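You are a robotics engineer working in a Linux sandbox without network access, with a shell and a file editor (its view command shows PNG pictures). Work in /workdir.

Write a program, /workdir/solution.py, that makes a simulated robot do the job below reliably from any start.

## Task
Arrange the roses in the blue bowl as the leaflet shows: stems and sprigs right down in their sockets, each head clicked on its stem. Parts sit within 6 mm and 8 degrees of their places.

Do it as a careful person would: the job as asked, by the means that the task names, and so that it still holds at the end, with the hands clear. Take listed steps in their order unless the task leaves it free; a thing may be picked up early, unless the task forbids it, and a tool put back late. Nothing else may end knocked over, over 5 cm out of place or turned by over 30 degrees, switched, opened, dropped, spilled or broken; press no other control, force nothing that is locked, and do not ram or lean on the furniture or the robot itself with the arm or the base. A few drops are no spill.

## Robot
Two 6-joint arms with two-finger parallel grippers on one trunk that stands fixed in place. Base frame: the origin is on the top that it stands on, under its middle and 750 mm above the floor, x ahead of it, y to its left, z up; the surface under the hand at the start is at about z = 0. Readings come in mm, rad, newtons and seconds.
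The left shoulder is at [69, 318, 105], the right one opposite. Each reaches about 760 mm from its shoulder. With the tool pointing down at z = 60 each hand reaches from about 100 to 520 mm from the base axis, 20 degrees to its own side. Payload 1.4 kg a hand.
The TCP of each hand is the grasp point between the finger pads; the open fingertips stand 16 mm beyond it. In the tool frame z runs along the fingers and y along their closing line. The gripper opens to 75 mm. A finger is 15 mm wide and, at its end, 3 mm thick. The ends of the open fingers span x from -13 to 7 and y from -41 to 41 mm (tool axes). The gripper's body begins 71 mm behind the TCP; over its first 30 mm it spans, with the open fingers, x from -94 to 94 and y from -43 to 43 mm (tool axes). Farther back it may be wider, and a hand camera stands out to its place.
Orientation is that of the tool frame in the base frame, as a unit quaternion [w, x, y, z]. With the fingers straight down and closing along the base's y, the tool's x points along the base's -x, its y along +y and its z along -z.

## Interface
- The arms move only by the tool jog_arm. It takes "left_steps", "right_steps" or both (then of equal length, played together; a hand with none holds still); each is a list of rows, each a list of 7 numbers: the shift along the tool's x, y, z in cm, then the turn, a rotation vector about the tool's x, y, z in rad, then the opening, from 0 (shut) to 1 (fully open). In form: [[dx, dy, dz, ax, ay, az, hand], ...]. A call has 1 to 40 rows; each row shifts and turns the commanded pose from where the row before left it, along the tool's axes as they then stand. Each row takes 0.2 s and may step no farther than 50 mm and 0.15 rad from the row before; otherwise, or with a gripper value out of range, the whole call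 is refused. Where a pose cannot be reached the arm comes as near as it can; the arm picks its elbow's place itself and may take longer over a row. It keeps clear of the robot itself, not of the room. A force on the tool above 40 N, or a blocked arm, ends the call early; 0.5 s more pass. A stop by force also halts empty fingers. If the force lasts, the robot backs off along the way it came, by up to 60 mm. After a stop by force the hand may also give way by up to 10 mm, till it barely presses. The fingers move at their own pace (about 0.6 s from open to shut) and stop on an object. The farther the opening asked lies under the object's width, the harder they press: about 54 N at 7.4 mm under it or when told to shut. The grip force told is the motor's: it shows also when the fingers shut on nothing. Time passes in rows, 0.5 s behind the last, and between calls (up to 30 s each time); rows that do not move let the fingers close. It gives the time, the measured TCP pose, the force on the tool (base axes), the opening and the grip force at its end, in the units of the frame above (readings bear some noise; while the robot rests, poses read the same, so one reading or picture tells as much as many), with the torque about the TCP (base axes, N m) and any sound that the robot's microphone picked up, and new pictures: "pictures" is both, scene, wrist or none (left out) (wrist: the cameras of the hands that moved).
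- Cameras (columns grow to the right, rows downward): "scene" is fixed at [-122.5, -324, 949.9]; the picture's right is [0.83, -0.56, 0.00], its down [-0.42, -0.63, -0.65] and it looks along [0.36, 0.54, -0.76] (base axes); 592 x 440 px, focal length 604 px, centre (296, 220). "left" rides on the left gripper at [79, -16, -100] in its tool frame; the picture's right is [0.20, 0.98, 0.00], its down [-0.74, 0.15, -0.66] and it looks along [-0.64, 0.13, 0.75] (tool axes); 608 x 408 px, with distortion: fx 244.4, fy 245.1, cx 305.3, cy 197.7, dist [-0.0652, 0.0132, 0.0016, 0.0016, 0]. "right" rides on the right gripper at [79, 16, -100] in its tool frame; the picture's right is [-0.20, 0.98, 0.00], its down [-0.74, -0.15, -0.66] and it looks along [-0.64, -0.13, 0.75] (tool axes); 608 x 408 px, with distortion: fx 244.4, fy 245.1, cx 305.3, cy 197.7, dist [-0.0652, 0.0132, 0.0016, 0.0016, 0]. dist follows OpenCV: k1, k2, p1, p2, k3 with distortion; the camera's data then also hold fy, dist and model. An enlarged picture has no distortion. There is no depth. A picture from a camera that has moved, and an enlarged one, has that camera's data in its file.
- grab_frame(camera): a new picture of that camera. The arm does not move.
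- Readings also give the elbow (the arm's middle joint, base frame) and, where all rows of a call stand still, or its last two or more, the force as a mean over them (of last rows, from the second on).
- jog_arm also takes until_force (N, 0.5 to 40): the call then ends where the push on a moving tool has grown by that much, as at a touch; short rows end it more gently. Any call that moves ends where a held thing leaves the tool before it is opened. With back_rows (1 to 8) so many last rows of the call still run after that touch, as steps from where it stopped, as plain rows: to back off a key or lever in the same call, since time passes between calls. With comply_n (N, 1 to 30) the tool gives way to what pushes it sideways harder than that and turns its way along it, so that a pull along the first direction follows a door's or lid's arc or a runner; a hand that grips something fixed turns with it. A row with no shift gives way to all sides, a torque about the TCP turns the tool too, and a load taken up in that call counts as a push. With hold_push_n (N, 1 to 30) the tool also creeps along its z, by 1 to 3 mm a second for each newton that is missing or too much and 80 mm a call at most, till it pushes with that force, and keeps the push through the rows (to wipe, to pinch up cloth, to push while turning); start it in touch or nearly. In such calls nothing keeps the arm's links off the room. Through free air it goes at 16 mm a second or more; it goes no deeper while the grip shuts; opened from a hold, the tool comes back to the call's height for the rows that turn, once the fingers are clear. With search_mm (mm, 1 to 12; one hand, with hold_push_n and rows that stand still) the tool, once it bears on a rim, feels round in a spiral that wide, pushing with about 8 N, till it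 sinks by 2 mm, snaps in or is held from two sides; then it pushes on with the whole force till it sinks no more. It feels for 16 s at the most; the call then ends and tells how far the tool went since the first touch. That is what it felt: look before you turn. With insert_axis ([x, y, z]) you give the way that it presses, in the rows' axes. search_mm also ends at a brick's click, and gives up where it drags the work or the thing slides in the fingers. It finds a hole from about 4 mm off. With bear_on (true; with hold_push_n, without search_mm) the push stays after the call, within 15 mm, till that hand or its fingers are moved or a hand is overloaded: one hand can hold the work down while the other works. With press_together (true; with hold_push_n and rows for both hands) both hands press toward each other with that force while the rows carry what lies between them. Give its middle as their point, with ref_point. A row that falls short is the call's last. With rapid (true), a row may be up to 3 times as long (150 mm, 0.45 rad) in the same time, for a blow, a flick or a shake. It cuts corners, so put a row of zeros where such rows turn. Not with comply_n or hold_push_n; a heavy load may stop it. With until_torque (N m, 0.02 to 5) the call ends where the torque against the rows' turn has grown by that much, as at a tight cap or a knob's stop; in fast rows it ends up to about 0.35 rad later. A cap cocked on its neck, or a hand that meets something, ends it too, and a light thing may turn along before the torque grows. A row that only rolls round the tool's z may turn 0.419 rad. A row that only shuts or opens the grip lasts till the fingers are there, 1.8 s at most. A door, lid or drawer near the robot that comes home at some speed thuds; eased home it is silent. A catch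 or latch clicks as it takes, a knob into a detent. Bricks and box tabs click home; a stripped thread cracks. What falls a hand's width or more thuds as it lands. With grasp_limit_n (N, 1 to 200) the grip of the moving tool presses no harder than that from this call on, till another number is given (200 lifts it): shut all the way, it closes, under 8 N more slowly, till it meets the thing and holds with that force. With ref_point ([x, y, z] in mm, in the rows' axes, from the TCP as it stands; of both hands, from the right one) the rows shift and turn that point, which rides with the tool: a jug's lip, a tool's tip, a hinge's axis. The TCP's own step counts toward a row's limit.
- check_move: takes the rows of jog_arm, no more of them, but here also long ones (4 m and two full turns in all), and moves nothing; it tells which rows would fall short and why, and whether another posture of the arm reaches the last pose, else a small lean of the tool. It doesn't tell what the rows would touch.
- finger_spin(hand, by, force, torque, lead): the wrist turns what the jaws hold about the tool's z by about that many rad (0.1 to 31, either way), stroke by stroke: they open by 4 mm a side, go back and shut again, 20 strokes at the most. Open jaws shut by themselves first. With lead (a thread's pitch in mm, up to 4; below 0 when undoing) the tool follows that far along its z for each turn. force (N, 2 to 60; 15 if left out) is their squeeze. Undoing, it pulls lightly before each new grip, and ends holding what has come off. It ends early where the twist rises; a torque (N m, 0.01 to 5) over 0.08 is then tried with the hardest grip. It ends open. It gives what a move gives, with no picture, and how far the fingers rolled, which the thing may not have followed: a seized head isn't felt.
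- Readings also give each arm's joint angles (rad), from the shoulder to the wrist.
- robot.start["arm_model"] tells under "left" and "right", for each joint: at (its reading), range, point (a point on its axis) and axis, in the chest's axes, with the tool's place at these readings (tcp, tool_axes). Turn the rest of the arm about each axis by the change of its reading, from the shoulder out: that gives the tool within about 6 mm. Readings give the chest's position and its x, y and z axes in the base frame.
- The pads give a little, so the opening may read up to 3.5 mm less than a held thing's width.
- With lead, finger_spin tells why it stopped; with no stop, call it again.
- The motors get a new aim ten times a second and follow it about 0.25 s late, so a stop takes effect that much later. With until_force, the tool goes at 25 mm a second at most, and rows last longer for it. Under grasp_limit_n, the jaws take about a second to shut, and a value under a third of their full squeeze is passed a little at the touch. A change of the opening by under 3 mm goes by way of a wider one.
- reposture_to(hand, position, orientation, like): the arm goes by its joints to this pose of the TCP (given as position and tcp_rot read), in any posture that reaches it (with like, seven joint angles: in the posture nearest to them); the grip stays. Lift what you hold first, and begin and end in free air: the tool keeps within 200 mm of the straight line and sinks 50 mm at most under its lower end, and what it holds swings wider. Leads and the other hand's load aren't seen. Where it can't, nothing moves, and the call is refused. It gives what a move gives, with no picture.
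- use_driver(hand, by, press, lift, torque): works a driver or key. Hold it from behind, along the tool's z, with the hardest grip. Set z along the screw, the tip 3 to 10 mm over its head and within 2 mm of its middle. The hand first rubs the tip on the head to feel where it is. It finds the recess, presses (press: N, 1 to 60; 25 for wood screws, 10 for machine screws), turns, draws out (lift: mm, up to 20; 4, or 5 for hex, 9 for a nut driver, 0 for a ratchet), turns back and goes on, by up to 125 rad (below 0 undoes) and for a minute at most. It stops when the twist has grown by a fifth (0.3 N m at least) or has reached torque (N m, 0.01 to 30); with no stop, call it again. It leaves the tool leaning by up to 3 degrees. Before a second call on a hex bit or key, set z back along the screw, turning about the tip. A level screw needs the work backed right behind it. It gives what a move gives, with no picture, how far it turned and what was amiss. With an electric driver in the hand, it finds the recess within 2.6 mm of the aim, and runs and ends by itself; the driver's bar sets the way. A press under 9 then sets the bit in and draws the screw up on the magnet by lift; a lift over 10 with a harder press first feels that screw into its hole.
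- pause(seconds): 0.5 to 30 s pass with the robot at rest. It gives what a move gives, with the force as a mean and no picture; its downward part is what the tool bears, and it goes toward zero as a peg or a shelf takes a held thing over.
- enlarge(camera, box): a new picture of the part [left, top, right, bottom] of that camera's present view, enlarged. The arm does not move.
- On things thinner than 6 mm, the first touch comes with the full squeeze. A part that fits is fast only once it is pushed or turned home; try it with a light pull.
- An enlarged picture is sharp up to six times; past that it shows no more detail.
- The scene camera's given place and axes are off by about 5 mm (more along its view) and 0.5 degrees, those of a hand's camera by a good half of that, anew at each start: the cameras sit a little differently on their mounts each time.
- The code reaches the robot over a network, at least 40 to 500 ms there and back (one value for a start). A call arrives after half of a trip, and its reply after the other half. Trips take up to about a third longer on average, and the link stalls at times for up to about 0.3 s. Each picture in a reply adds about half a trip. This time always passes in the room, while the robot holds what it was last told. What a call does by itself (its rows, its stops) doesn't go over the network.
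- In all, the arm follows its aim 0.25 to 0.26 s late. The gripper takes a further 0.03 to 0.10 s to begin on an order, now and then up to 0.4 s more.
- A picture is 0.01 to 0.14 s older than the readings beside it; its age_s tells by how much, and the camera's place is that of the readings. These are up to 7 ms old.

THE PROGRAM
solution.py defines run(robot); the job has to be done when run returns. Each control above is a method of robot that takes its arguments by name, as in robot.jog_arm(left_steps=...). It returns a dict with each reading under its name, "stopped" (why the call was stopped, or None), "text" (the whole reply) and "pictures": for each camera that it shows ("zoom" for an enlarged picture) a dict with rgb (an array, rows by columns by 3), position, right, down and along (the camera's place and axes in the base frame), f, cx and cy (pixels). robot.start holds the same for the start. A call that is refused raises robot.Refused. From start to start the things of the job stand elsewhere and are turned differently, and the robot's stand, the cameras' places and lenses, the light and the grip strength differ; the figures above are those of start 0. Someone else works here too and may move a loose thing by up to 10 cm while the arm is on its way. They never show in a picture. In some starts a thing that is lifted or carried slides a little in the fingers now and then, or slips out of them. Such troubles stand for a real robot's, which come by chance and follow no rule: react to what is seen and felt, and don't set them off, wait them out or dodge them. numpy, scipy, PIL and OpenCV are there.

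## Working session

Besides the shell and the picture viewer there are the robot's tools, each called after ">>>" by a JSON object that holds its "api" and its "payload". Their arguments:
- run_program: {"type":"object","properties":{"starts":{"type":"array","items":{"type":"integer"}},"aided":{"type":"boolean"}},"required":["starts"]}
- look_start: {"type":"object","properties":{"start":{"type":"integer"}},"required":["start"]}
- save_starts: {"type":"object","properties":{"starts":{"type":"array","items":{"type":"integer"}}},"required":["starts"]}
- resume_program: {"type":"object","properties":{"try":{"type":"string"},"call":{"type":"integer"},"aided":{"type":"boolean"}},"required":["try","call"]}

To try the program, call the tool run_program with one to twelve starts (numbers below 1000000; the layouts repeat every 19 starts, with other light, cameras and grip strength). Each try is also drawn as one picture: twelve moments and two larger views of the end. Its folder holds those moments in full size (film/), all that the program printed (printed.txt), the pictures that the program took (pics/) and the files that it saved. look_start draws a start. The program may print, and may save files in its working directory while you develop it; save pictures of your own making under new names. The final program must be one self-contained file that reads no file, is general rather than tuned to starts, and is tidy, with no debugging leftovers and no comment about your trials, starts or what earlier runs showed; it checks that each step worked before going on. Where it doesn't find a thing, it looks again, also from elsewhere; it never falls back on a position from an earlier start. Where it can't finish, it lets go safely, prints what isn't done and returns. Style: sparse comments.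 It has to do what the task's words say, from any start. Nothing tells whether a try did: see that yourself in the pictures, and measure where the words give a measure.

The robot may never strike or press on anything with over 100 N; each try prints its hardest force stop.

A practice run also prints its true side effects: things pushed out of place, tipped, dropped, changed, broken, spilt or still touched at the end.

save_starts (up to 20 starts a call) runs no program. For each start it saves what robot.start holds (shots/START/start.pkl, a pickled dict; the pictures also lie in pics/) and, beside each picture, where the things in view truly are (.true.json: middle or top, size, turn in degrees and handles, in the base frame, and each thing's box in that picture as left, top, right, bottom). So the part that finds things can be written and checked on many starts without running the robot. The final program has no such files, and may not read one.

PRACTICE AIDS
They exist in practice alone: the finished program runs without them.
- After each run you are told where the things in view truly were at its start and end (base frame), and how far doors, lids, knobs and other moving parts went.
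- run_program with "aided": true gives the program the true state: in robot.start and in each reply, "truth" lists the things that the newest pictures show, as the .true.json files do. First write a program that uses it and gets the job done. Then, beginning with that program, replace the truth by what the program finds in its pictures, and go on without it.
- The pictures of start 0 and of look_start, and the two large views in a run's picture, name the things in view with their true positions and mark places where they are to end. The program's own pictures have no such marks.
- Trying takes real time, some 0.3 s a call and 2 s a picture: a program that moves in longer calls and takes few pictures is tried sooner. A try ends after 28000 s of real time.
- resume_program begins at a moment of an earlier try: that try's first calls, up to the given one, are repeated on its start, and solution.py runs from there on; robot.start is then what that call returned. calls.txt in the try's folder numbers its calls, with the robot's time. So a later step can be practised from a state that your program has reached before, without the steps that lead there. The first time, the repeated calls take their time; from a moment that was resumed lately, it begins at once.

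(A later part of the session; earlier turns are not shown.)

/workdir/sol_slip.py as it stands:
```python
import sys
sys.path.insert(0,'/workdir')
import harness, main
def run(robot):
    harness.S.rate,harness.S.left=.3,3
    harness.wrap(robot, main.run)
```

>>> {"api": "run_program", "payload": {"starts": [399,400,401,402,404,406,409,410,411,413,414,416]}}

```text
start 399: the program ran to its end; ended at 1021 s after 627 calls; force stops 0; side effects: none; picture: runs/030_start399/film.png
truly, at the start (base frame, mm): rose stem middle [242.0, 361.0, 69.0], turned -90.0 degrees; rose stem middle [294.0, 361.0, 69.0], turned -90.0 degrees; green sprig middle [497.0, 292.0, 68.0], turned -90.0 degrees; rose stem middle [346.0, 361.0, 69.0], turned -90.0 degrees; rose stem middle [398.0, 361.0, 69.0], turned -90.0 degrees; green sprig middle [427.0, 299.0, 68.0], turned -90.0 degrees; rose stem middle [450.0, 361.0, 69.0], turned -90.0 degrees; rose stem middle [502.0, 361.0, 69.0], turned -90.0 degrees; green sprig middle [422.0, 126.0, 68.0], turned -90.0 degrees; red rose head middle [146.0, 67.0, 22.0], turned -57.0 degrees; white rose head middle [330.0, 54.0, 30.0], turned -50.0 degrees; red rose head middle [496.0, 54.0, 30.0], turned -10.0 degrees; white rose head middle [413.0, 54.0, 30.0], turned 30.0 degrees; red rose head middle [496.0, 137.0, 30.0], turned 70.0 degrees; white rose head middle [484.0, 233.0, 30.0], turned 68.0 degrees; red cloth napkin middle [305.0, 558.0, 20.0], its own corners [[343.0, 545.0, 1.0], [339.0, 443.0, 1.0], [367.0, 500.0, 24.0], [301.0, 664.0, 1.0]], 20% lying open
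truly, at the end (base frame, mm): rose stem middle [305.0, 184.0, 128.0], turned 157.0 degrees; rose stem middle [348.0, 154.0, 120.0], turned -143.0 degrees; green sprig middle [380.0, 206.0, 120.0], turned -59.0 degrees; rose stem middle [257.0, 205.0, 120.0], turned -173.0 degrees; rose stem middle [342.0, 205.0, 128.0], turned -131.0 degrees; green sprig middle [286.0, 152.0, 120.0], turned -163.0 degrees; rose stem middle [305.0, 227.0, 128.0], turned -163.0 degrees; rose stem middle [348.0, 257.0, 120.0], turned -63.0 degrees; green sprig middle [286.0, 260.0, 120.0], turned -91.0 degrees; red rose head middle [360.0, 205.0, 199.0], turned -56.0 degrees; white rose head middle [368.0, 120.0, 182.0], turned -88.0 degrees; red rose head middle [296.0, 243.0, 199.0], turned -29.0 degrees; white rose head middle [368.0, 291.0, 182.0], turned 24.0 degrees; red rose head middle [297.0, 168.0, 199.0], turned 134.0 degrees; white rose head middle [218.0, 205.0, 182.0], turned -55.0 degrees; red cloth napkin middle [305.0, 558.0, 20.0], its own corners [[343.0, 545.0, 1.0], [339.0, 443.0, 1.0], [367.0, 500.0, 24.0], [301.0, 664.0, 1.0]], 20% lying open

start 400: the program ran to its end; ended at 915 s after 543 calls; force stops 0; side effects: none; picture: runs/030_start400/film.png
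truly, at the start (base frame, mm): rose stem middle [242.0, 411.0, 69.0], turned -90.0 degrees; rose stem middle [294.0, 411.0, 69.0], turned -90.0 degrees; green sprig middle [497.0, 342.0, 68.0], turned -90.0 degrees; rose stem middle [346.0, 411.0, 69.0], turned -90.0 degrees; rose stem middle [398.0, 411.0, 69.0], turned -90.0 degrees; green sprig middle [427.0, 349.0, 68.0], turned -90.0 degrees; rose stem middle [450.0, 411.0, 69.0], turned -90.0 degrees; rose stem middle [502.0, 411.0, 69.0], turned -90.0 degrees; green sprig middle [422.0, 176.0, 68.0], turned -90.0 degrees; red rose head middle [156.0, 151.0, 22.0], turned 162.0 degrees; white rose head middle [330.0, 104.0, 30.0], turned -50.0 degrees; red rose head middle [496.0, 104.0, 30.0], turned -10.0 degrees; white rose head middle [413.0, 104.0, 30.0], turned 30.0 degrees; red rose head middle [496.0, 187.0, 30.0], turned 70.0 degrees; white rose head middle [482.0, 285.0, 30.0], turned 11.0 degrees; red cloth napkin middle [305.0, 608.0, 20.0], its own corners [[343.0, 595.0, 1.0], [339.0, 493.0, 1.0], [367.0, 550.0, 24.0], [301.0, 714.0, 1.0]], 20% lying open
truly, at the end (base frame, mm): rose stem middle [305.0, 277.0, 128.0], turned -64.0 degrees; rose stem middle [342.0, 256.0, 128.0], turned -107.0 degrees; green sprig middle [380.0, 256.0, 120.0], turned -62.0 degrees; rose stem middle [347.0, 308.0, 120.0], turned -69.0 degrees; rose stem middle [305.0, 234.0, 128.0], turned -166.0 degrees; green sprig middle [286.0, 310.0, 120.0], turned -55.0 degrees; rose stem middle [257.0, 256.0, 120.0], turned -27.0 degrees; rose stem middle [348.0, 204.0, 120.0], turned -144.0 degrees; green sprig middle [286.0, 202.0, 120.0], turned -171.0 degrees; red rose head middle [296.0, 219.0, 199.0], turned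 160.0 degrees; white rose head middle [367.0, 342.0, 182.0], turned -78.0 degrees; red rose head middle [360.0, 256.0, 199.0], turned -5.0 degrees; white rose head middle [368.0, 170.0, 182.0], turned -8.0 degrees; red rose head middle [296.0, 293.0, 199.0], turned 136.0 degrees; white rose head middle [218.0, 255.0, 182.0], turned -70.0 degrees; red cloth napkin middle [305.0, 608.0, 20.0], its own corners [[343.0, 595.0, 1.0], [339.0, 493.0, 1.0], [367.0, 550.0, 24.0], [301.0, 714.0, 1.0]], 20% lying open

start 401: the program ran to its end; ended at 1177 s after 638 calls; force stops 0; side effects: none; picture: runs/030_start401/film.png
truly, at the start (base frame, mm): rose stem middle [242.0, 411.0, 69.0], turned -90.0 degrees; rose stem middle [294.0, 411.0, 69.0], turned -90.0 degrees; green sprig middle [497.0, 342.0, 68.0], turned -90.0 degrees; rose stem middle [346.0, 411.0, 69.0], turned -90.0 degrees; rose stem middle [398.0, 411.0, 69.0], turned -90.0 degrees; green sprig middle [427.0, 349.0, 68.0], turned -90.0 degrees; rose stem middle [450.0, 411.0, 69.0], turned -90.0 degrees; rose stem middle [502.0, 411.0, 69.0], turned -90.0 degrees; green sprig middle [422.0, 176.0, 68.0], turned -90.0 degrees; red rose head middle [134.0, 196.0, 22.0], turned -25.0 degrees; white rose head middle [330.0, 104.0, 30.0], turned -50.0 degrees; red rose head middle [497.0, 82.0, 30.0], turned -176.0 degrees; white rose head middle [413.0, 104.0, 30.0], turned 30.0 degrees; red rose head middle [496.0, 187.0, 30.0], turned 70.0 degrees; white rose head middle [496.0, 270.0, 30.0], turned 110.0 degrees; red cloth napkin middle [305.0, 608.0, 20.0], its own corners [[343.0, 595.0, 1.0], [339.0, 493.0, 1.0], [367.0, 550.0, 24.0], [301.0, 714.0, 1.0]], 20% lying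 open
truly, at the end (base frame, mm): rose stem middle [347.0, 204.0, 120.0], turned 146.0 degrees; rose stem middle [258.0, 256.0, 120.0], turned 154.0 degrees; green sprig middle [380.0, 256.0, 120.0], turned -60.0 degrees; rose stem middle [347.0, 308.0, 120.0], turned -120.0 degrees; rose stem middle [342.0, 256.0, 128.0], turned -107.0 degrees; green sprig middle [286.0, 202.0, 120.0], turned -167.0 degrees; rose stem middle [305.0, 277.0, 128.0], turned -66.0 degrees; rose stem middle [305.0, 234.0, 128.0], turned -166.0 degrees; green sprig middle [286.0, 310.0, 120.0], turned -65.0 degrees; red rose head middle [297.0, 219.0, 199.0], turned -104.0 degrees; white rose head middle [366.0, 169.0, 182.0], turned -113.0 degrees; red rose head middle [360.0, 256.0, 199.0], turned 137.0 degrees; white rose head middle [219.0, 257.0, 183.0], turned 28.0 degrees; red rose head middle [296.0, 293.0, 199.0], turned 163.0 degrees; white rose head middle [367.0, 342.0, 182.0], turned 174.0 degrees; red cloth napkin middle [305.0, 608.0, 20.0], its own corners [[343.0, 595.0, 1.0], [339.0, 493.0, 1.0], [367.0, 550.0, 24.0], [301.0, 714.0, 1.0]], 20% lying open
the stem is not where it was

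start 402: the program ran to its end; ended at 873 s after 548 calls; force stops 0; side effects: none; picture: runs/030_start402/film.png
truly, at the start (base frame, mm): rose stem middle [242.0, 361.0, 69.0], turned -90.0 degrees; rose stem middle [294.0, 361.0, 69.0], turned -90.0 degrees; green sprig middle [497.0, 292.0, 68.0], turned -90.0 degrees; rose stem middle [346.0, 361.0, 69.0], turned -90.0 degrees; rose stem middle [398.0, 361.0, 69.0], turned -90.0 degrees; green sprig middle [427.0, 299.0, 68.0], turned -90.0 degrees; rose stem middle [450.0, 361.0, 69.0], turned -90.0 degrees; rose stem middle [502.0, 361.0, 69.0], turned -90.0 degrees; green sprig middle [422.0, 126.0, 68.0], turned -90.0 degrees; red rose head middle [116.0, 168.0, 22.0], turned 38.0 degrees; white rose head middle [330.0, 54.0, 30.0], turned -50.0 degrees; red rose head middle [496.0, 54.0, 30.0], turned -10.0 degrees; white rose head middle [413.0, 54.0, 30.0], turned 30.0 degrees; red rose head middle [496.0, 137.0, 30.0], turned 70.0 degrees; white rose head middle [496.0, 220.0, 30.0], turned 110.0 degrees; red cloth napkin middle [305.0, 558.0, 20.0], its own corners [[343.0, 545.0, 1.0], [339.0, 443.0, 1.0], [367.0, 500.0, 24.0], [301.0, 664.0, 1.0]], 20% lying open
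truly, at the end (base frame, mm): rose stem middle [304.0, 227.0, 128.0], turned -51.0 degrees; rose stem middle [304.0, 185.0, 128.0], turned -128.0 degrees; green sprig middle [380.0, 206.0, 120.0], turned -78.0 degrees; rose stem middle [347.0, 258.0, 120.0], turned -49.0 degrees; rose stem middle [342.0, 205.0, 128.0], turned -98.0 degrees; green sprig middle [286.0, 152.0, 120.0], turned -153.0 degrees; rose stem middle [348.0, 154.0, 120.0], turned 162.0 degrees; rose stem middle [257.0, 206.0, 120.0], turned -141.0 degrees; green sprig middle [286.0, 260.0, 120.0], turned -78.0 degrees; red rose head middle [295.0, 169.0, 199.0], turned -21.0 degrees; white rose head middle [368.0, 121.0, 182.0], turned -91.0 degrees; red rose head middle [295.0, 243.0, 199.0], turned 10.0 degrees; white rose head middle [366.0, 293.0, 182.0], turned 14.0 degrees; red rose head middle [360.0, 205.0, 199.0], turned 121.0 degrees; white rose head middle [219.0, 207.0, 183.0], turned 133.0 degrees; red cloth napkin middle [305.0, 558.0, 20.0], its own corners [[343.0, 545.0, 1.0], [339.0, 443.0, 1.0], [367.0, 500.0, 24.0], [301.0, 664.0, 1.0]], 20% lying open

start 404: the program ran to its end; ended at 889 s after 554 calls; force stops 0; side effects: none; picture: runs/030_start404/film.png
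truly, at the start (base frame, mm): rose stem middle [242.0, 361.0, 69.0], turned -90.0 degrees; rose stem middle [294.0, 361.0, 69.0], turned -90.0 degrees; green sprig middle [497.0, 292.0, 68.0], turned -90.0 degrees; rose stem middle [346.0, 361.0, 69.0], turned -90.0 degrees; rose stem middle [398.0, 361.0, 69.0], turned -90.0 degrees; green sprig middle [427.0, 299.0, 68.0], turned -90.0 degrees; rose stem middle [450.0, 361.0, 69.0], turned -90.0 degrees; rose stem middle [502.0, 361.0, 69.0], turned -90.0 degrees; green sprig middle [422.0, 126.0, 68.0], turned -90.0 degrees; red rose head middle [216.0, 89.0, 30.0], turned -117.0 degrees; white rose head middle [330.0, 54.0, 30.0], turned -50.0 degrees; red rose head middle [496.0, 54.0, 30.0], turned -10.0 degrees; white rose head middle [413.0, 54.0, 30.0], turned 30.0 degrees; red rose head middle [496.0, 137.0, 30.0], turned 70.0 degrees; white rose head middle [496.0, 220.0, 30.0], turned 110.0 degrees; red cloth napkin middle [305.0, 558.0, 20.0], its own corners [[343.0, 545.0, 1.0], [339.0, 443.0, 1.0], [367.0, 500.0, 24.0], [301.0, 664.0, 1.0]], 20% lying open
truly, at the end (base frame, mm): rose stem middle [305.0, 227.0, 128.0], turned -134.0 degrees; rose stem middle [342.0, 206.0, 128.0], turned -137.0 degrees; green sprig middle [380.0, 206.0, 120.0], turned -60.0 degrees; rose stem middle [348.0, 154.0, 120.0], turned -117.0 degrees; rose stem middle [305.0, 184.0, 128.0], turned -175.0 degrees; green sprig middle [286.0, 152.0, 120.0], turned -153.0 degrees; rose stem middle [257.0, 206.0, 120.0], turned -170.0 degrees; rose stem middle [347.0, 258.0, 120.0], turned -68.0 degrees; green sprig middle [286.0, 260.0, 120.0], turned -90.0 degrees; red rose head middle [296.0, 243.0, 199.0], turned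 177.0 degrees; white rose head middle [367.0, 292.0, 182.0], turned -82.0 degrees; red rose head middle [296.0, 169.0, 199.0], turned 18.0 degrees; white rose head middle [368.0, 121.0, 182.0], turned 58.0 degrees; red rose head middle [360.0, 206.0, 199.0], turned 130.0 degrees; white rose head middle [218.0, 205.0, 182.0], turned 95.0 degrees; red cloth napkin middle [305.0, 558.0, 20.0], its own corners [[343.0, 545.0, 1.0], [339.0, 443.0, 1.0], [367.0, 500.0, 24.0], [301.0, 664.0, 1.0]], 20% lying open

start 406: the program ran to its end; ended at 864 s after 525 calls; force stops 0; side effects: none; picture: runs/030_start406/film.png
truly, at the start (base frame, mm): rose stem middle [242.0, 361.0, 69.0], turned -90.0 degrees; rose stem middle [294.0, 361.0, 69.0], turned -90.0 degrees; green sprig middle [497.0, 292.0, 68.0], turned -90.0 degrees; rose stem middle [346.0, 361.0, 69.0], turned -90.0 degrees; rose stem middle [398.0, 361.0, 69.0], turned -90.0 degrees; green sprig middle [427.0, 299.0, 68.0], turned -90.0 degrees; rose stem middle [450.0, 361.0, 69.0], turned -90.0 degrees; rose stem middle [502.0, 361.0, 69.0], turned -90.0 degrees; green sprig middle [422.0, 126.0, 68.0], turned -90.0 degrees; red rose head middle [145.0, -21.0, 22.0], turned 161.0 degrees; white rose head middle [330.0, 54.0, 30.0], turned -50.0 degrees; red rose head middle [496.0, 54.0, 30.0], turned -10.0 degrees; white rose head middle [413.0, 54.0, 30.0], turned 30.0 degrees; red rose head middle [496.0, 137.0, 30.0], turned 70.0 degrees; white rose head middle [496.0, 220.0, 30.0], turned 110.0 degrees; red cloth napkin middle [305.0, 558.0, 20.0], its own corners [[343.0, 545.0, 1.0], [339.0, 443.0, 1.0], [367.0, 500.0, 24.0], [301.0, 664.0, 1.0]], 20% lying open
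truly, at the end (base frame, mm): rose stem middle [305.0, 184.0, 128.0], turned 156.0 degrees; rose stem middle [305.0, 227.0, 128.0], turned -163.0 degrees; green sprig middle [380.0, 206.0, 120.0], turned -71.0 degrees; rose stem middle [347.0, 154.0, 120.0], turned -131.0 degrees; rose stem middle [342.0, 206.0, 128.0], turned -136.0 degrees; green sprig middle [286.0, 260.0, 120.0], turned -44.0 degrees; rose stem middle [257.0, 206.0, 120.0], turned -172.0 degrees; rose stem middle [347.0, 258.0, 120.0], turned -70.0 degrees; green sprig middle [286.0, 152.0, 120.0], turned -165.0 degrees; red rose head middle [360.0, 206.0, 199.0], turned -137.0 degrees; white rose head middle [367.0, 292.0, 182.0], turned -67.0 degrees; red rose head middle [295.0, 242.0, 199.0], turned -22.0 degrees; white rose head middle [366.0, 119.0, 182.0], turned 39.0 degrees; red rose head middle [296.0, 168.0, 199.0], turned 160.0 degrees; white rose head middle [218.0, 205.0, 182.0], turned 134.0 degrees; red cloth napkin middle [305.0, 558.0, 20.0], its own corners [[343.0, 545.0, 1.0], [339.0, 443.0, 1.0], [367.0, 500.0, 24.0], [301.0, 664.0, 1.0]], 20% lying open

start 409: the program ran to its end; ended at 873 s after 545 calls; force stops 0; side effects: none; picture: runs/030_start409/film.png
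truly, at the start (base frame, mm): rose stem middle [242.0, 361.0, 69.0], turned -90.0 degrees; rose stem middle [294.0, 361.0, 69.0], turned -90.0 degrees; green sprig middle [497.0, 292.0, 68.0], turned -90.0 degrees; rose stem middle [346.0, 361.0, 69.0], turned -90.0 degrees; rose stem middle [398.0, 361.0, 69.0], turned -90.0 degrees; green sprig middle [427.0, 299.0, 68.0], turned -90.0 degrees; rose stem middle [450.0, 361.0, 69.0], turned -90.0 degrees; rose stem middle [502.0, 361.0, 69.0], turned -90.0 degrees; green sprig middle [422.0, 126.0, 68.0], turned -90.0 degrees; red rose head middle [150.0, 94.0, 22.0], turned 66.0 degrees; white rose head middle [330.0, 54.0, 30.0], turned -50.0 degrees; red rose head middle [496.0, 54.0, 30.0], turned -10.0 degrees; white rose head middle [413.0, 54.0, 30.0], turned 30.0 degrees; red rose head middle [496.0, 137.0, 30.0], turned 70.0 degrees; white rose head middle [496.0, 220.0, 30.0], turned 110.0 degrees; red cloth napkin middle [305.0, 558.0, 20.0], its own corners [[343.0, 545.0, 1.0], [339.0, 443.0, 1.0], [367.0, 500.0, 24.0], [301.0, 664.0, 1.0]], 20% lying open
truly, at the end (base frame, mm): rose stem middle [304.0, 185.0, 128.0], turned -129.0 degrees; rose stem middle [348.0, 154.0, 120.0], turned -143.0 degrees; green sprig middle [380.0, 206.0, 120.0], turned -72.0 degrees; rose stem middle [257.0, 207.0, 120.0], turned -155.0 degrees; rose stem middle [342.0, 206.0, 128.0], turned -89.0 degrees; green sprig middle [286.0, 152.0, 120.0], turned -125.0 degrees; rose stem middle [347.0, 258.0, 120.0], turned -36.0 degrees; rose stem middle [304.0, 227.0, 128.0], turned -117.0 degrees; green sprig middle [285.0, 260.0, 120.0], turned -96.0 degrees; red rose head middle [360.0, 206.0, 199.0], turned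 51.0 degrees; white rose head middle [368.0, 121.0, 182.0], turned -38.0 degrees; red rose head middle [295.0, 243.0, 199.0], turned -11.0 degrees; white rose head middle [368.0, 292.0, 182.0], turned 24.0 degrees; red rose head middle [295.0, 169.0, 199.0], turned 149.0 degrees; white rose head middle [218.0, 208.0, 182.0], turned 103.0 degrees; red cloth napkin middle [305.0, 558.0, 20.0], its own corners [[343.0, 545.0, 1.0], [339.0, 443.0, 1.0], [367.0, 500.0, 24.0], [301.0, 664.0, 1.0]], 20% lying open

start 410: the program ran to its end; ended at 1084 s after 540 calls; force stops 0; side effects: none; picture: runs/030_start410/film.png
truly, at the start (base frame, mm): rose stem middle [242.0, 361.0, 69.0], turned -90.0 degrees; rose stem middle [294.0, 361.0, 69.0], turned -90.0 degrees; green sprig middle [497.0, 295.0, 68.0], turned -90.0 degrees; rose stem middle [346.0, 361.0, 69.0], turned -90.0 degrees; rose stem middle [398.0, 361.0, 69.0], turned -90.0 degrees; green sprig middle [428.0, 300.0, 68.0], turned -90.0 degrees; rose stem middle [450.0, 361.0, 69.0], turned -90.0 degrees; rose stem middle [502.0, 361.0, 69.0], turned -90.0 degrees; green sprig middle [421.0, 127.0, 68.0], turned -90.0 degrees; red rose head middle [252.0, 101.0, 30.0], turned -84.0 degrees; white rose head middle [330.0, 54.0, 30.0], turned -50.0 degrees; red rose head middle [496.0, 54.0, 30.0], turned -10.0 degrees; white rose head middle [410.0, 70.0, 30.0], turned -104.0 degrees; red rose head middle [496.0, 137.0, 30.0], turned 70.0 degrees; white rose head middle [496.0, 220.0, 30.0], turned 110.0 degrees; red cloth napkin middle [305.0, 558.0, 20.0], its own corners [[343.0, 545.0, 1.0], [339.0, 443.0, 1.0], [367.0, 500.0, 24.0], [301.0, 664.0, 1.0]], 20% lying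 open
truly, at the end (base frame, mm): rose stem middle [305.0, 228.0, 128.0], turned -132.0 degrees; rose stem middle [347.0, 154.0, 120.0], turned -154.0 degrees; green sprig middle [380.0, 206.0, 120.0], turned -59.0 degrees; rose stem middle [258.0, 206.0, 120.0], turned -123.0 degrees; rose stem middle [305.0, 184.0, 128.0], turned -128.0 degrees; green sprig middle [286.0, 260.0, 120.0], turned -55.0 degrees; rose stem middle [348.0, 258.0, 120.0], turned -35.0 degrees; rose stem middle [343.0, 205.0, 128.0], turned -97.0 degrees; green sprig middle [287.0, 151.0, 120.0], turned 169.0 degrees; red rose head middle [295.0, 169.0, 199.0], turned -119.0 degrees; white rose head middle [367.0, 120.0, 182.0], turned -102.0 degrees; red rose head middle [297.0, 243.0, 199.0], turned 18.0 degrees; white rose head middle [368.0, 291.0, 182.0], turned -176.0 degrees; red rose head middle [361.0, 205.0, 199.0], turned 105.0 degrees; white rose head middle [218.0, 208.0, 182.0], turned 135.0 degrees; red cloth napkin middle [305.0, 558.0, 20.0], its own corners [[343.0, 545.0, 1.0], [339.0, 443.0, 1.0], [367.0, 500.0, 24.0], [301.0, 664.0, 1.0]], 20% lying open

start 411: the program ran to its end; ended at 967 s after 530 calls; force stops 0; side effects: none; picture: runs/030_start411/film.png
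truly, at the start (base frame, mm): rose stem middle [242.0, 361.0, 69.0], turned -90.0 degrees; rose stem middle [294.0, 361.0, 69.0], turned -90.0 degrees; green sprig middle [497.0, 292.0, 68.0], turned -90.0 degrees; rose stem middle [346.0, 361.0, 69.0], turned -90.0 degrees; rose stem middle [398.0, 361.0, 69.0], turned -90.0 degrees; green sprig middle [427.0, 299.0, 68.0], turned -90.0 degrees; rose stem middle [450.0, 361.0, 69.0], turned -90.0 degrees; rose stem middle [502.0, 361.0, 69.0], turned -90.0 degrees; green sprig middle [422.0, 126.0, 68.0], turned -90.0 degrees; red rose head middle [182.0, 232.0, 22.0], turned 24.0 degrees; white rose head middle [330.0, 54.0, 30.0], turned -50.0 degrees; red rose head middle [496.0, 54.0, 30.0], turned -10.0 degrees; white rose head middle [413.0, 54.0, 30.0], turned 30.0 degrees; red rose head middle [496.0, 137.0, 30.0], turned 70.0 degrees; white rose head middle [496.0, 220.0, 30.0], turned 110.0 degrees; red cloth napkin middle [305.0, 558.0, 20.0], its own corners [[343.0, 545.0, 1.0], [339.0, 443.0, 1.0], [367.0, 500.0, 24.0], [301.0, 664.0, 1.0]], 20% lying open
truly, at the end (base frame, mm): rose stem middle [341.0, 204.0, 128.0], turned -92.0 degrees; rose stem middle [345.0, 152.0, 120.0], turned -145.0 degrees; green sprig middle [379.0, 203.0, 120.0], turned -72.0 degrees; rose stem middle [256.0, 206.0, 120.0], turned -171.0 degrees; rose stem middle [305.0, 227.0, 128.0], turned -106.0 degrees; green sprig middle [287.0, 260.0, 120.0], turned -40.0 degrees; rose stem middle [348.0, 256.0, 120.0], turned -38.0 degrees; rose stem middle [304.0, 184.0, 128.0], turned -108.0 degrees; green sprig middle [284.0, 152.0, 120.0], turned 164.0 degrees; red rose head middle [296.0, 243.0, 199.0], turned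 -56.0 degrees; white rose head middle [365.0, 118.0, 182.0], turned -108.0 degrees; red rose head middle [294.0, 168.0, 199.0], turned 6.0 degrees; white rose head middle [370.0, 289.0, 182.0], turned 12.0 degrees; red rose head middle [359.0, 204.0, 199.0], turned 119.0 degrees; white rose head middle [217.0, 207.0, 182.0], turned 93.0 degrees; red cloth napkin middle [305.0, 558.0, 20.0], its own corners [[343.0, 545.0, 1.0], [339.0, 443.0, 1.0], [367.0, 500.0, 24.0], [301.0, 664.0, 1.0]], 20% lying open

start 413: the program ran to its end; ended at 1081 s after 542 calls; force stops 0; side effects: none; picture: runs/030_start413/film.png
truly, at the start (base frame, mm): rose stem middle [242.0, 361.0, 69.0], turned -90.0 degrees; rose stem middle [294.0, 361.0, 69.0], turned -90.0 degrees; green sprig middle [497.0, 292.0, 68.0], turned -90.0 degrees; rose stem middle [346.0, 361.0, 69.0], turned -90.0 degrees; rose stem middle [398.0, 361.0, 69.0], turned -90.0 degrees; green sprig middle [427.0, 299.0, 68.0], turned -90.0 degrees; rose stem middle [450.0, 361.0, 69.0], turned -90.0 degrees; rose stem middle [502.0, 361.0, 69.0], turned -90.0 degrees; green sprig middle [422.0, 126.0, 68.0], turned -90.0 degrees; red rose head middle [106.0, 149.0, 22.0], turned -164.0 degrees; white rose head middle [330.0, 54.0, 30.0], turned -50.0 degrees; red rose head middle [496.0, 54.0, 30.0], turned -10.0 degrees; white rose head middle [413.0, 54.0, 30.0], turned 30.0 degrees; red rose head middle [496.0, 137.0, 30.0], turned 70.0 degrees; white rose head middle [496.0, 220.0, 30.0], turned 110.0 degrees; red cloth napkin middle [305.0, 558.0, 20.0], its own corners [[343.0, 545.0, 1.0], [339.0, 443.0, 1.0], [367.0, 500.0, 24.0], [301.0, 664.0, 1.0]], 20% lying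 open
truly, at the end (base frame, mm): rose stem middle [305.0, 184.0, 128.0], turned 157.0 degrees; rose stem middle [347.0, 154.0, 120.0], turned -142.0 degrees; green sprig middle [380.0, 206.0, 120.0], turned -60.0 degrees; rose stem middle [257.0, 205.0, 120.0], turned -171.0 degrees; rose stem middle [342.0, 206.0, 128.0], turned -142.0 degrees; green sprig middle [286.0, 152.0, 120.0], turned -172.0 degrees; rose stem middle [347.0, 258.0, 120.0], turned -85.0 degrees; rose stem middle [305.0, 227.0, 128.0], turned -163.0 degrees; green sprig middle [286.0, 260.0, 120.0], turned -29.0 degrees; red rose head middle [297.0, 168.0, 199.0], turned 152.0 degrees; white rose head middle [368.0, 121.0, 182.0], turned -134.0 degrees; red rose head middle [295.0, 242.0, 199.0], turned -11.0 degrees; white rose head middle [367.0, 292.0, 182.0], turned 24.0 degrees; red rose head middle [360.0, 207.0, 199.0], turned 120.0 degrees; white rose head middle [218.0, 204.0, 182.0], turned 135.0 degrees; red cloth napkin middle [305.0, 558.0, 20.0], its own corners [[343.0, 545.0, 1.0], [339.0, 443.0, 1.0], [367.0, 500.0, 24.0], [301.0, 664.0, 1.0]], 20% lying open

start 414: the program ran to its end; ended at 824 s after 528 calls; force stops 0; side effects: none; picture: runs/030_start414/film.png
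truly, at the start (base frame, mm): rose stem middle [242.0, 361.0, 69.0], turned -90.0 degrees; rose stem middle [294.0, 361.0, 69.0], turned -90.0 degrees; green sprig middle [497.0, 292.0, 68.0], turned -90.0 degrees; rose stem middle [346.0, 361.0, 69.0], turned -90.0 degrees; rose stem middle [398.0, 361.0, 69.0], turned -90.0 degrees; green sprig middle [427.0, 299.0, 68.0], turned -90.0 degrees; rose stem middle [450.0, 361.0, 69.0], turned -90.0 degrees; rose stem middle [502.0, 361.0, 69.0], turned -90.0 degrees; green sprig middle [422.0, 126.0, 68.0], turned -90.0 degrees; red rose head middle [231.0, 103.0, 30.0], turned -98.0 degrees; white rose head middle [330.0, 54.0, 30.0], turned -50.0 degrees; red rose head middle [496.0, 54.0, 30.0], turned -10.0 degrees; white rose head middle [413.0, 54.0, 30.0], turned 30.0 degrees; red rose head middle [496.0, 137.0, 30.0], turned 70.0 degrees; white rose head middle [496.0, 220.0, 30.0], turned 110.0 degrees; red cloth napkin middle [305.0, 558.0, 20.0], its own corners [[343.0, 545.0, 1.0], [339.0, 443.0, 1.0], [367.0, 500.0, 24.0], [301.0, 664.0, 1.0]], 20% lying open
truly, at the end (base frame, mm): rose stem middle [305.0, 184.0, 128.0], turned 155.0 degrees; rose stem middle [305.0, 227.0, 128.0], turned -132.0 degrees; green sprig middle [380.0, 206.0, 120.0], turned -78.0 degrees; rose stem middle [347.0, 258.0, 120.0], turned -71.0 degrees; rose stem middle [342.0, 206.0, 128.0], turned -145.0 degrees; green sprig middle [286.0, 152.0, 120.0], turned -172.0 degrees; rose stem middle [257.0, 205.0, 120.0], turned -171.0 degrees; rose stem middle [347.0, 154.0, 120.0], turned -136.0 degrees; green sprig middle [285.0, 260.0, 120.0], turned -93.0 degrees; red rose head middle [360.0, 207.0, 199.0], turned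 -157.0 degrees; white rose head middle [366.0, 292.0, 182.0], turned -73.0 degrees; red rose head middle [296.0, 168.0, 199.0], turned -34.0 degrees; white rose head middle [366.0, 120.0, 182.0], turned 33.0 degrees; red rose head middle [296.0, 243.0, 199.0], turned 100.0 degrees; white rose head middle [218.0, 204.0, 182.0], turned 98.0 degrees; red cloth napkin middle [305.0, 558.0, 20.0], its own corners [[343.0, 545.0, 1.0], [339.0, 443.0, 1.0], [367.0, 500.0, 24.0], [301.0, 664.0, 1.0]], 20% lying open

start 416: the program ran to its end; ended at 939 s after 544 calls; force stops 0; side effects: none; picture: runs/030_start416/film.png
truly, at the start (base frame, mm): rose stem middle [242.0, 361.0, 69.0], turned -90.0 degrees; rose stem middle [294.0, 361.0, 69.0], turned -90.0 degrees; green sprig middle [497.0, 292.0, 68.0], turned -90.0 degrees; rose stem middle [346.0, 361.0, 69.0], turned -90.0 degrees; rose stem middle [398.0, 361.0, 69.0], turned -90.0 degrees; green sprig middle [427.0, 299.0, 68.0], turned -90.0 degrees; rose stem middle [450.0, 361.0, 69.0], turned -90.0 degrees; rose stem middle [502.0, 361.0, 69.0], turned -90.0 degrees; green sprig middle [422.0, 126.0, 68.0], turned -90.0 degrees; red rose head middle [201.0, 70.0, 22.0], turned 179.0 degrees; white rose head middle [330.0, 54.0, 30.0], turned -50.0 degrees; red rose head middle [496.0, 54.0, 30.0], turned -10.0 degrees; white rose head middle [413.0, 54.0, 30.0], turned 30.0 degrees; red rose head middle [496.0, 137.0, 30.0], turned 70.0 degrees; white rose head middle [496.0, 220.0, 30.0], turned 110.0 degrees; red cloth napkin middle [305.0, 558.0, 20.0], its own corners [[343.0, 545.0, 1.0], [339.0, 443.0, 1.0], [367.0, 500.0, 24.0], [301.0, 664.0, 1.0]], 20% lying open
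truly, at the end (base frame, mm): rose stem middle [348.0, 154.0, 120.0], turned -169.0 degrees; rose stem middle [342.0, 206.0, 128.0], turned -142.0 degrees; green sprig middle [380.0, 206.0, 120.0], turned -71.0 degrees; rose stem middle [305.0, 227.0, 128.0], turned -163.0 degrees; rose stem middle [305.0, 184.0, 128.0], turned -173.0 degrees; green sprig middle [285.0, 260.0, 120.0], turned -55.0 degrees; rose stem middle [257.0, 206.0, 120.0], turned -171.0 degrees; rose stem middle [347.0, 258.0, 120.0], turned -58.0 degrees; green sprig middle [286.0, 152.0, 120.0], turned -172.0 degrees; red rose head middle [297.0, 168.0, 199.0], turned -177.0 degrees; white rose head middle [368.0, 121.0, 182.0], turned 16.0 degrees; red rose head middle [296.0, 243.0, 199.0], turned -23.0 degrees; white rose head middle [367.0, 292.0, 182.0], turned 4.0 degrees; red rose head middle [360.0, 207.0, 199.0], turned 120.0 degrees; white rose head middle [218.0, 207.0, 183.0], turned 87.0 degrees; red cloth napkin middle [305.0, 558.0, 20.0], its own corners [[343.0, 545.0, 1.0], [339.0, 443.0, 1.0], [367.0, 500.0, 24.0], [301.0, 664.0, 1.0]], 20% lying open
```

```bash
cd /workdir; cmp solution.py final.py && echo same; cp solution.py final_030.py; cp -r src src_030; for d in runs/030_*; do echo "$d: $(cat $d/printed.txt | tr '\n' '|' | cut -c1-200)"; done
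```

```text
same
runs/030_start399: 
runs/030_start400: 
runs/030_start401: the stem is not where it was|
runs/030_start402: 
runs/030_start404: 
runs/030_start406: 
runs/030_start409: 
runs/030_start410: 
runs/030_start411: 
runs/030_start413: 
runs/030_start414: 
runs/030_start416: 
```

View /workdir/runs/030_start411/film.png

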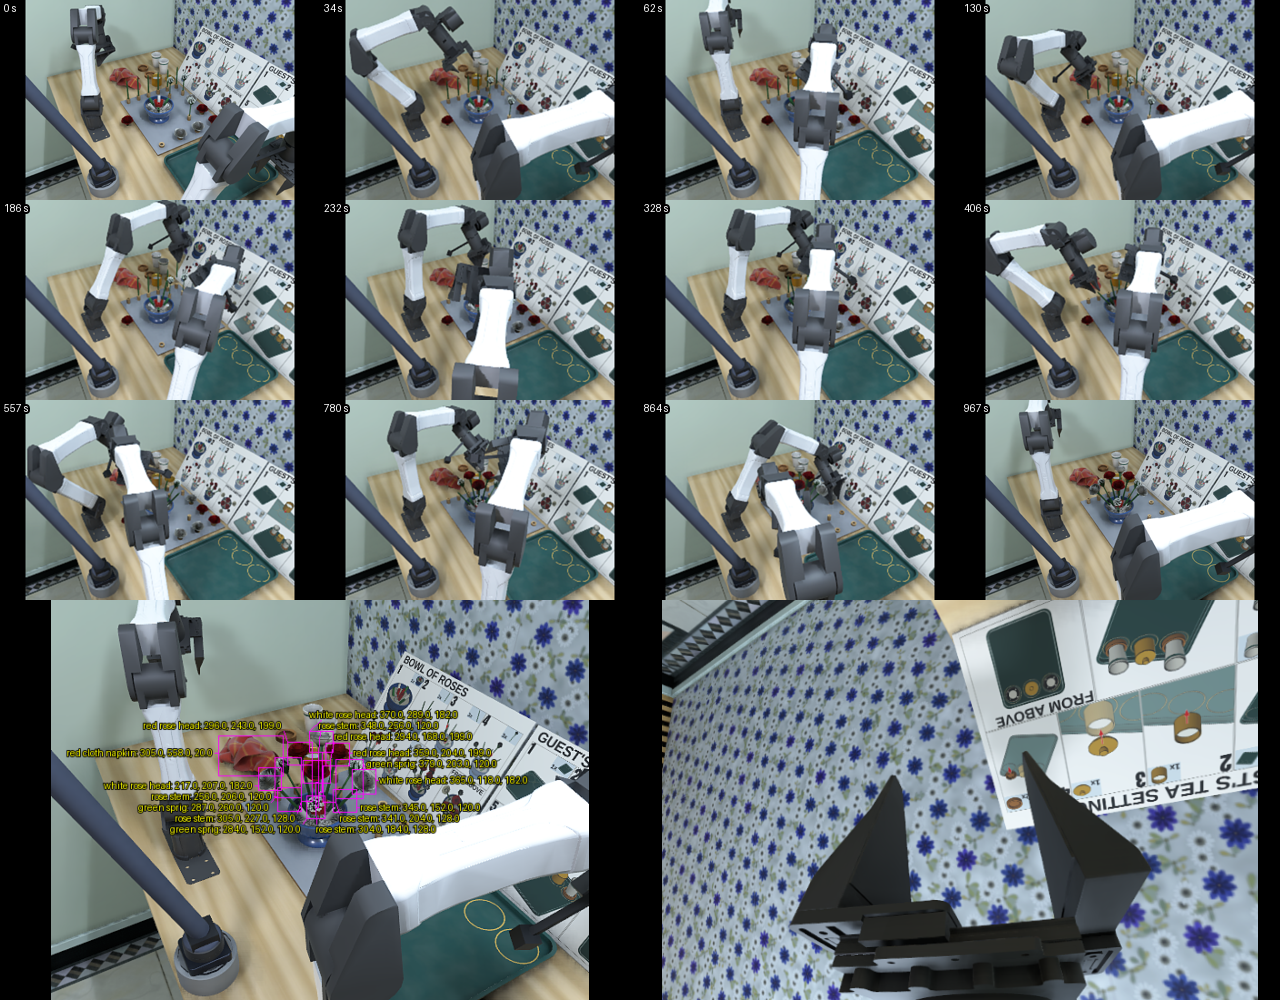

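```bash
cd /workdir; cp sol_slip.py solution.py
```

```text
(no output)
```

>>> {"api": "run_program", "payload": {"starts": [418,420,433,436], "aided": true}}

```text
start 418: the program ran to its end; ended at 3931 s after 2006 calls; force stops 0; side effects: none; picture: runs/031_start418/film.png
truly, at the start (base frame, mm): rose stem middle [242.0, 361.0, 69.0], turned -90.0 degrees; rose stem middle [294.0, 361.0, 69.0], turned -90.0 degrees; green sprig middle [497.0, 292.0, 68.0], turned -90.0 degrees; rose stem middle [346.0, 361.0, 69.0], turned -90.0 degrees; rose stem middle [398.0, 361.0, 69.0], turned -90.0 degrees; green sprig middle [427.0, 299.0, 68.0], turned -90.0 degrees; rose stem middle [450.0, 361.0, 69.0], turned -90.0 degrees; rose stem middle [502.0, 361.0, 69.0], turned -90.0 degrees; green sprig middle [422.0, 126.0, 68.0], turned -90.0 degrees; red rose head middle [146.0, 67.0, 22.0], turned -57.0 degrees; white rose head middle [330.0, 54.0, 30.0], turned -50.0 degrees; red rose head middle [496.0, 54.0, 30.0], turned -10.0 degrees; white rose head middle [413.0, 54.0, 30.0], turned 30.0 degrees; red rose head middle [496.0, 137.0, 30.0], turned 70.0 degrees; white rose head middle [484.0, 233.0, 30.0], turned 68.0 degrees; red cloth napkin middle [305.0, 558.0, 20.0], its own corners [[343.0, 545.0, 1.0], [339.0, 443.0, 1.0], [367.0, 500.0, 24.0], [301.0, 664.0, 1.0]], 20% lying open
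truly, at the end (base frame, mm): rose stem middle [334.0, 148.0, 120.0], turned -166.0 degrees; rose stem middle [349.0, 251.0, 120.0], turned -102.0 degrees; green sprig middle [374.0, 195.0, 120.0], turned -86.0 degrees; rose stem middle [252.0, 212.0, 120.0], turned -159.0 degrees; rose stem middle [303.0, 227.0, 128.0], turned -46.0 degrees; green sprig middle [308.0, 206.0, 79.0], turned -148.0 degrees; rose stem middle [336.0, 201.0, 128.0], turned -140.0 degrees; rose stem middle [297.0, 184.0, 128.0], turned -120.0 degrees; green sprig middle [288.0, 262.0, 120.0], turned -63.0 degrees; red rose head middle [286.0, 170.0, 199.0], turned -148.0 degrees; white rose head middle [348.0, 112.0, 182.0], turned -109.0 degrees; red rose head middle [296.0, 244.0, 199.0], turned 19.0 degrees; white rose head middle [373.0, 282.0, 182.0], turned 21.0 degrees; red rose head middle [354.0, 198.0, 199.0], turned 92.0 degrees; white rose head middle [213.0, 218.0, 182.0], turned 19.0 degrees; red cloth napkin middle [305.0, 558.0, 20.0], its own corners [[343.0, 545.0, 1.0], [339.0, 443.0, 1.0], [367.0, 500.0, 24.0], [301.0, 664.0, 1.0]], 20% lying open
the left arm was stopped: let go for a test
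the fingers missed the sprig
no sprig is within reach
the sprig is not where it was
the sprig is not where it was
no sprig is to be seen
no sprig is within reach
no sprig is within reach
no sprig is to be seen
the sprig is not where it was
no sprig is within reach
the sprig is not where it was
no sprig is within reach
the left arm was stopped: let go for a test
the left arm was stopped: let go for a test
Not done: a sprig for a green socket

start 420: the program ran to its end; ended at 1668 s after 973 calls; force stops 0; side effects: none; picture: runs/031_start420/film.png
truly, at the start (base frame, mm): rose stem middle [242.0, 411.0, 69.0], turned -90.0 degrees; rose stem middle [294.0, 411.0, 69.0], turned -90.0 degrees; green sprig middle [497.0, 342.0, 68.0], turned -90.0 degrees; rose stem middle [346.0, 411.0, 69.0], turned -90.0 degrees; rose stem middle [398.0, 411.0, 69.0], turned -90.0 degrees; green sprig middle [427.0, 349.0, 68.0], turned -90.0 degrees; rose stem middle [450.0, 411.0, 69.0], turned -90.0 degrees; rose stem middle [502.0, 411.0, 69.0], turned -90.0 degrees; green sprig middle [422.0, 176.0, 68.0], turned -90.0 degrees; red rose head middle [134.0, 196.0, 22.0], turned -25.0 degrees; white rose head middle [330.0, 104.0, 30.0], turned -50.0 degrees; red rose head middle [497.0, 82.0, 30.0], turned -176.0 degrees; white rose head middle [413.0, 104.0, 30.0], turned 30.0 degrees; red rose head middle [496.0, 187.0, 30.0], turned 70.0 degrees; white rose head middle [496.0, 270.0, 30.0], turned 110.0 degrees; red cloth napkin middle [305.0, 608.0, 20.0], its own corners [[343.0, 595.0, 1.0], [339.0, 493.0, 1.0], [367.0, 550.0, 24.0], [301.0, 714.0, 1.0]], 20% lying open
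truly, at the end (base frame, mm): rose stem middle [303.0, 236.0, 128.0], turned -124.0 degrees; rose stem middle [341.0, 257.0, 128.0], turned -63.0 degrees; green sprig middle [378.0, 257.0, 120.0], turned -59.0 degrees; rose stem middle [345.0, 205.0, 120.0], turned -109.0 degrees; rose stem middle [304.0, 279.0, 128.0], turned -60.0 degrees; green sprig middle [284.0, 204.0, 120.0], turned -166.0 degrees; rose stem middle [256.0, 258.0, 120.0], turned 42.0 degrees; rose stem middle [346.0, 309.0, 120.0], turned -63.0 degrees; green sprig middle [285.0, 312.0, 120.0], turned -93.0 degrees; red rose head middle [293.0, 221.0, 199.0], turned -113.0 degrees; white rose head middle [364.0, 171.0, 182.0], turned -88.0 degrees; red rose head middle [295.0, 295.0, 199.0], turned -50.0 degrees; white rose head middle [217.0, 257.0, 182.0], turned 30.0 degrees; red rose head middle [359.0, 257.0, 199.0], turned 112.0 degrees; white rose head middle [366.0, 343.0, 182.0], turned 164.0 degrees; red cloth napkin middle [305.0, 608.0, 20.0], its own corners [[343.0, 595.0, 1.0], [339.0, 493.0, 1.0], [367.0, 550.0, 24.0], [301.0, 714.0, 1.0]], 20% lying open
the left arm was stopped: let go for a test
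the right arm was stopped: let go for a test
the left arm was stopped: let go for a test
the red head shows from too few sides

start 433: the program ran to its end; ended at 1363 s after 679 calls; force stops 0; side effects: none; picture: runs/031_start433/film.png
truly, at the start (base frame, mm): rose stem middle [242.0, 361.0, 69.0], turned -90.0 degrees; rose stem middle [294.0, 361.0, 69.0], turned -90.0 degrees; green sprig middle [497.0, 292.0, 68.0], turned -90.0 degrees; rose stem middle [346.0, 361.0, 69.0], turned -90.0 degrees; rose stem middle [398.0, 361.0, 69.0], turned -90.0 degrees; green sprig middle [427.0, 299.0, 68.0], turned -90.0 degrees; rose stem middle [450.0, 361.0, 69.0], turned -90.0 degrees; rose stem middle [502.0, 361.0, 69.0], turned -90.0 degrees; green sprig middle [422.0, 126.0, 68.0], turned -90.0 degrees; red rose head middle [231.0, 103.0, 30.0], turned -98.0 degrees; white rose head middle [330.0, 54.0, 30.0], turned -50.0 degrees; red rose head middle [496.0, 54.0, 30.0], turned -10.0 degrees; white rose head middle [413.0, 54.0, 30.0], turned 30.0 degrees; red rose head middle [496.0, 137.0, 30.0], turned 70.0 degrees; white rose head middle [496.0, 220.0, 30.0], turned 110.0 degrees; red cloth napkin middle [305.0, 558.0, 20.0], its own corners [[343.0, 545.0, 1.0], [339.0, 443.0, 1.0], [367.0, 500.0, 24.0], [301.0, 664.0, 1.0]], 20% lying open
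truly, at the end (base frame, mm): rose stem middle [305.0, 227.0, 128.0], turned -134.0 degrees; rose stem middle [342.0, 206.0, 128.0], turned -142.0 degrees; green sprig middle [380.0, 206.0, 120.0], turned -61.0 degrees; rose stem middle [347.0, 258.0, 120.0], turned -102.0 degrees; rose stem middle [305.0, 184.0, 128.0], turned -175.0 degrees; green sprig middle [286.0, 152.0, 120.0], turned -157.0 degrees; rose stem middle [348.0, 154.0, 120.0], turned -115.0 degrees; rose stem middle [257.0, 205.0, 120.0], turned 173.0 degrees; green sprig middle [286.0, 260.0, 120.0], turned -75.0 degrees; red rose head middle [296.0, 243.0, 199.0], turned 28.0 degrees; white rose head middle [368.0, 120.0, 182.0], turned -104.0 degrees; red rose head middle [360.0, 207.0, 199.0], turned 6.0 degrees; white rose head middle [367.0, 292.0, 182.0], turned 50.0 degrees; red rose head middle [297.0, 168.0, 199.0], turned 150.0 degrees; white rose head middle [219.0, 205.0, 183.0], turned -38.0 degrees; red cloth napkin middle [305.0, 558.0, 20.0], its own corners [[343.0, 545.0, 1.0], [339.0, 443.0, 1.0], [367.0, 500.0, 24.0], [301.0, 664.0, 1.0]], 20% lying open
the left arm was stopped: let go for a test
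the left arm was stopped: let go for a test
something is in the way of the left hand
the left arm was stopped: let go for a test

start 436: the program ran to its end; ended at 3420 s after 2004 calls; force stops 0; side effects: rose sprig2 is still touched; picture: runs/031_start436/film.png
truly, at the start (base frame, mm): rose stem middle [242.0, 361.0, 69.0], turned -90.0 degrees; rose stem middle [294.0, 361.0, 69.0], turned -90.0 degrees; green sprig middle [497.0, 292.0, 68.0], turned -90.0 degrees; rose stem middle [346.0, 361.0, 69.0], turned -90.0 degrees; rose stem middle [398.0, 361.0, 69.0], turned -90.0 degrees; green sprig middle [427.0, 299.0, 68.0], turned -90.0 degrees; rose stem middle [450.0, 361.0, 69.0], turned -90.0 degrees; rose stem middle [502.0, 361.0, 69.0], turned -90.0 degrees; green sprig middle [422.0, 126.0, 68.0], turned -90.0 degrees; red rose head middle [154.0, 98.0, 22.0], turned 110.0 degrees; white rose head middle [330.0, 54.0, 30.0], turned -50.0 degrees; red rose head middle [496.0, 54.0, 30.0], turned -10.0 degrees; white rose head middle [413.0, 54.0, 30.0], turned 30.0 degrees; red rose head middle [496.0, 137.0, 30.0], turned 70.0 degrees; white rose head middle [496.0, 220.0, 30.0], turned 110.0 degrees; red cloth napkin middle [305.0, 558.0, 20.0], its own corners [[343.0, 545.0, 1.0], [339.0, 443.0, 1.0], [367.0, 500.0, 24.0], [301.0, 664.0, 1.0]], 20% lying open
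truly, at the end (base frame, mm): rose stem middle [409.0, 302.0, 11.0], turned 48.0 degrees; rose stem middle [349.0, 283.0, 120.0], turned -48.0 degrees; green sprig middle [384.0, 233.0, 120.0], turned -68.0 degrees; rose stem middle [310.0, 207.0, 128.0], turned -105.0 degrees; rose stem middle [345.0, 232.0, 128.0], turned -94.0 degrees; green sprig middle [292.0, 174.0, 120.0], turned -161.0 degrees; rose stem middle [262.0, 228.0, 121.0], turned -136.0 degrees; rose stem middle [308.0, 250.0, 128.0], turned -51.0 degrees; green sprig middle [292.0, 289.0, 145.0], turned -87.0 degrees; red rose head middle [168.0, 111.0, 17.0], turned 119.0 degrees; red rose head middle [496.0, 54.0, 30.0], turned -10.0 degrees; white rose head middle [413.0, 54.0, 30.0], turned 30.0 degrees; red rose head middle [496.0, 137.0, 30.0], turned 70.0 degrees; white rose head middle [496.0, 220.0, 30.0], turned 110.0 degrees; blue rose bowl middle [321.0, 229.0, 53.0], turned -87.0 degrees; grey work board middle [372.0, 206.0, 17.0], turned -90.0 degrees
the left arm was stopped: let go for a test
no stem is within reach
no stem is within reach
no stem is within reach
no stem is within reach
no stem is within reach
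no stem is within reach
no stem is within reach
no stem is within reach
no stem is within reach
no stem is within reach
no stem is within reach
the left arm was stopped: let go for a test
the left arm was stopped: let go for a test
the fingers missed the sprig
the sprig is not where it was
the sprig is not where it was
the sprig is not where it was
the fingers missed the sprig
the left arm cannot reach along the way
the sprig is not where it was
extra, *parts]), 6), widened(greens[greens[:, 6] < 20], 5))
  File "/workdir/main.py", line 1036, in openness
    return (seen * (1 - .5 * muddled)).reshape(count, -1).mean(1)
           ~~~~~~~~~~~~~~~~~~~~~~~~~~~~~~~~~~~^^^^^^^^^^^
ValueError: cannot reshape array of size 0 into shape (0,newaxis)
```

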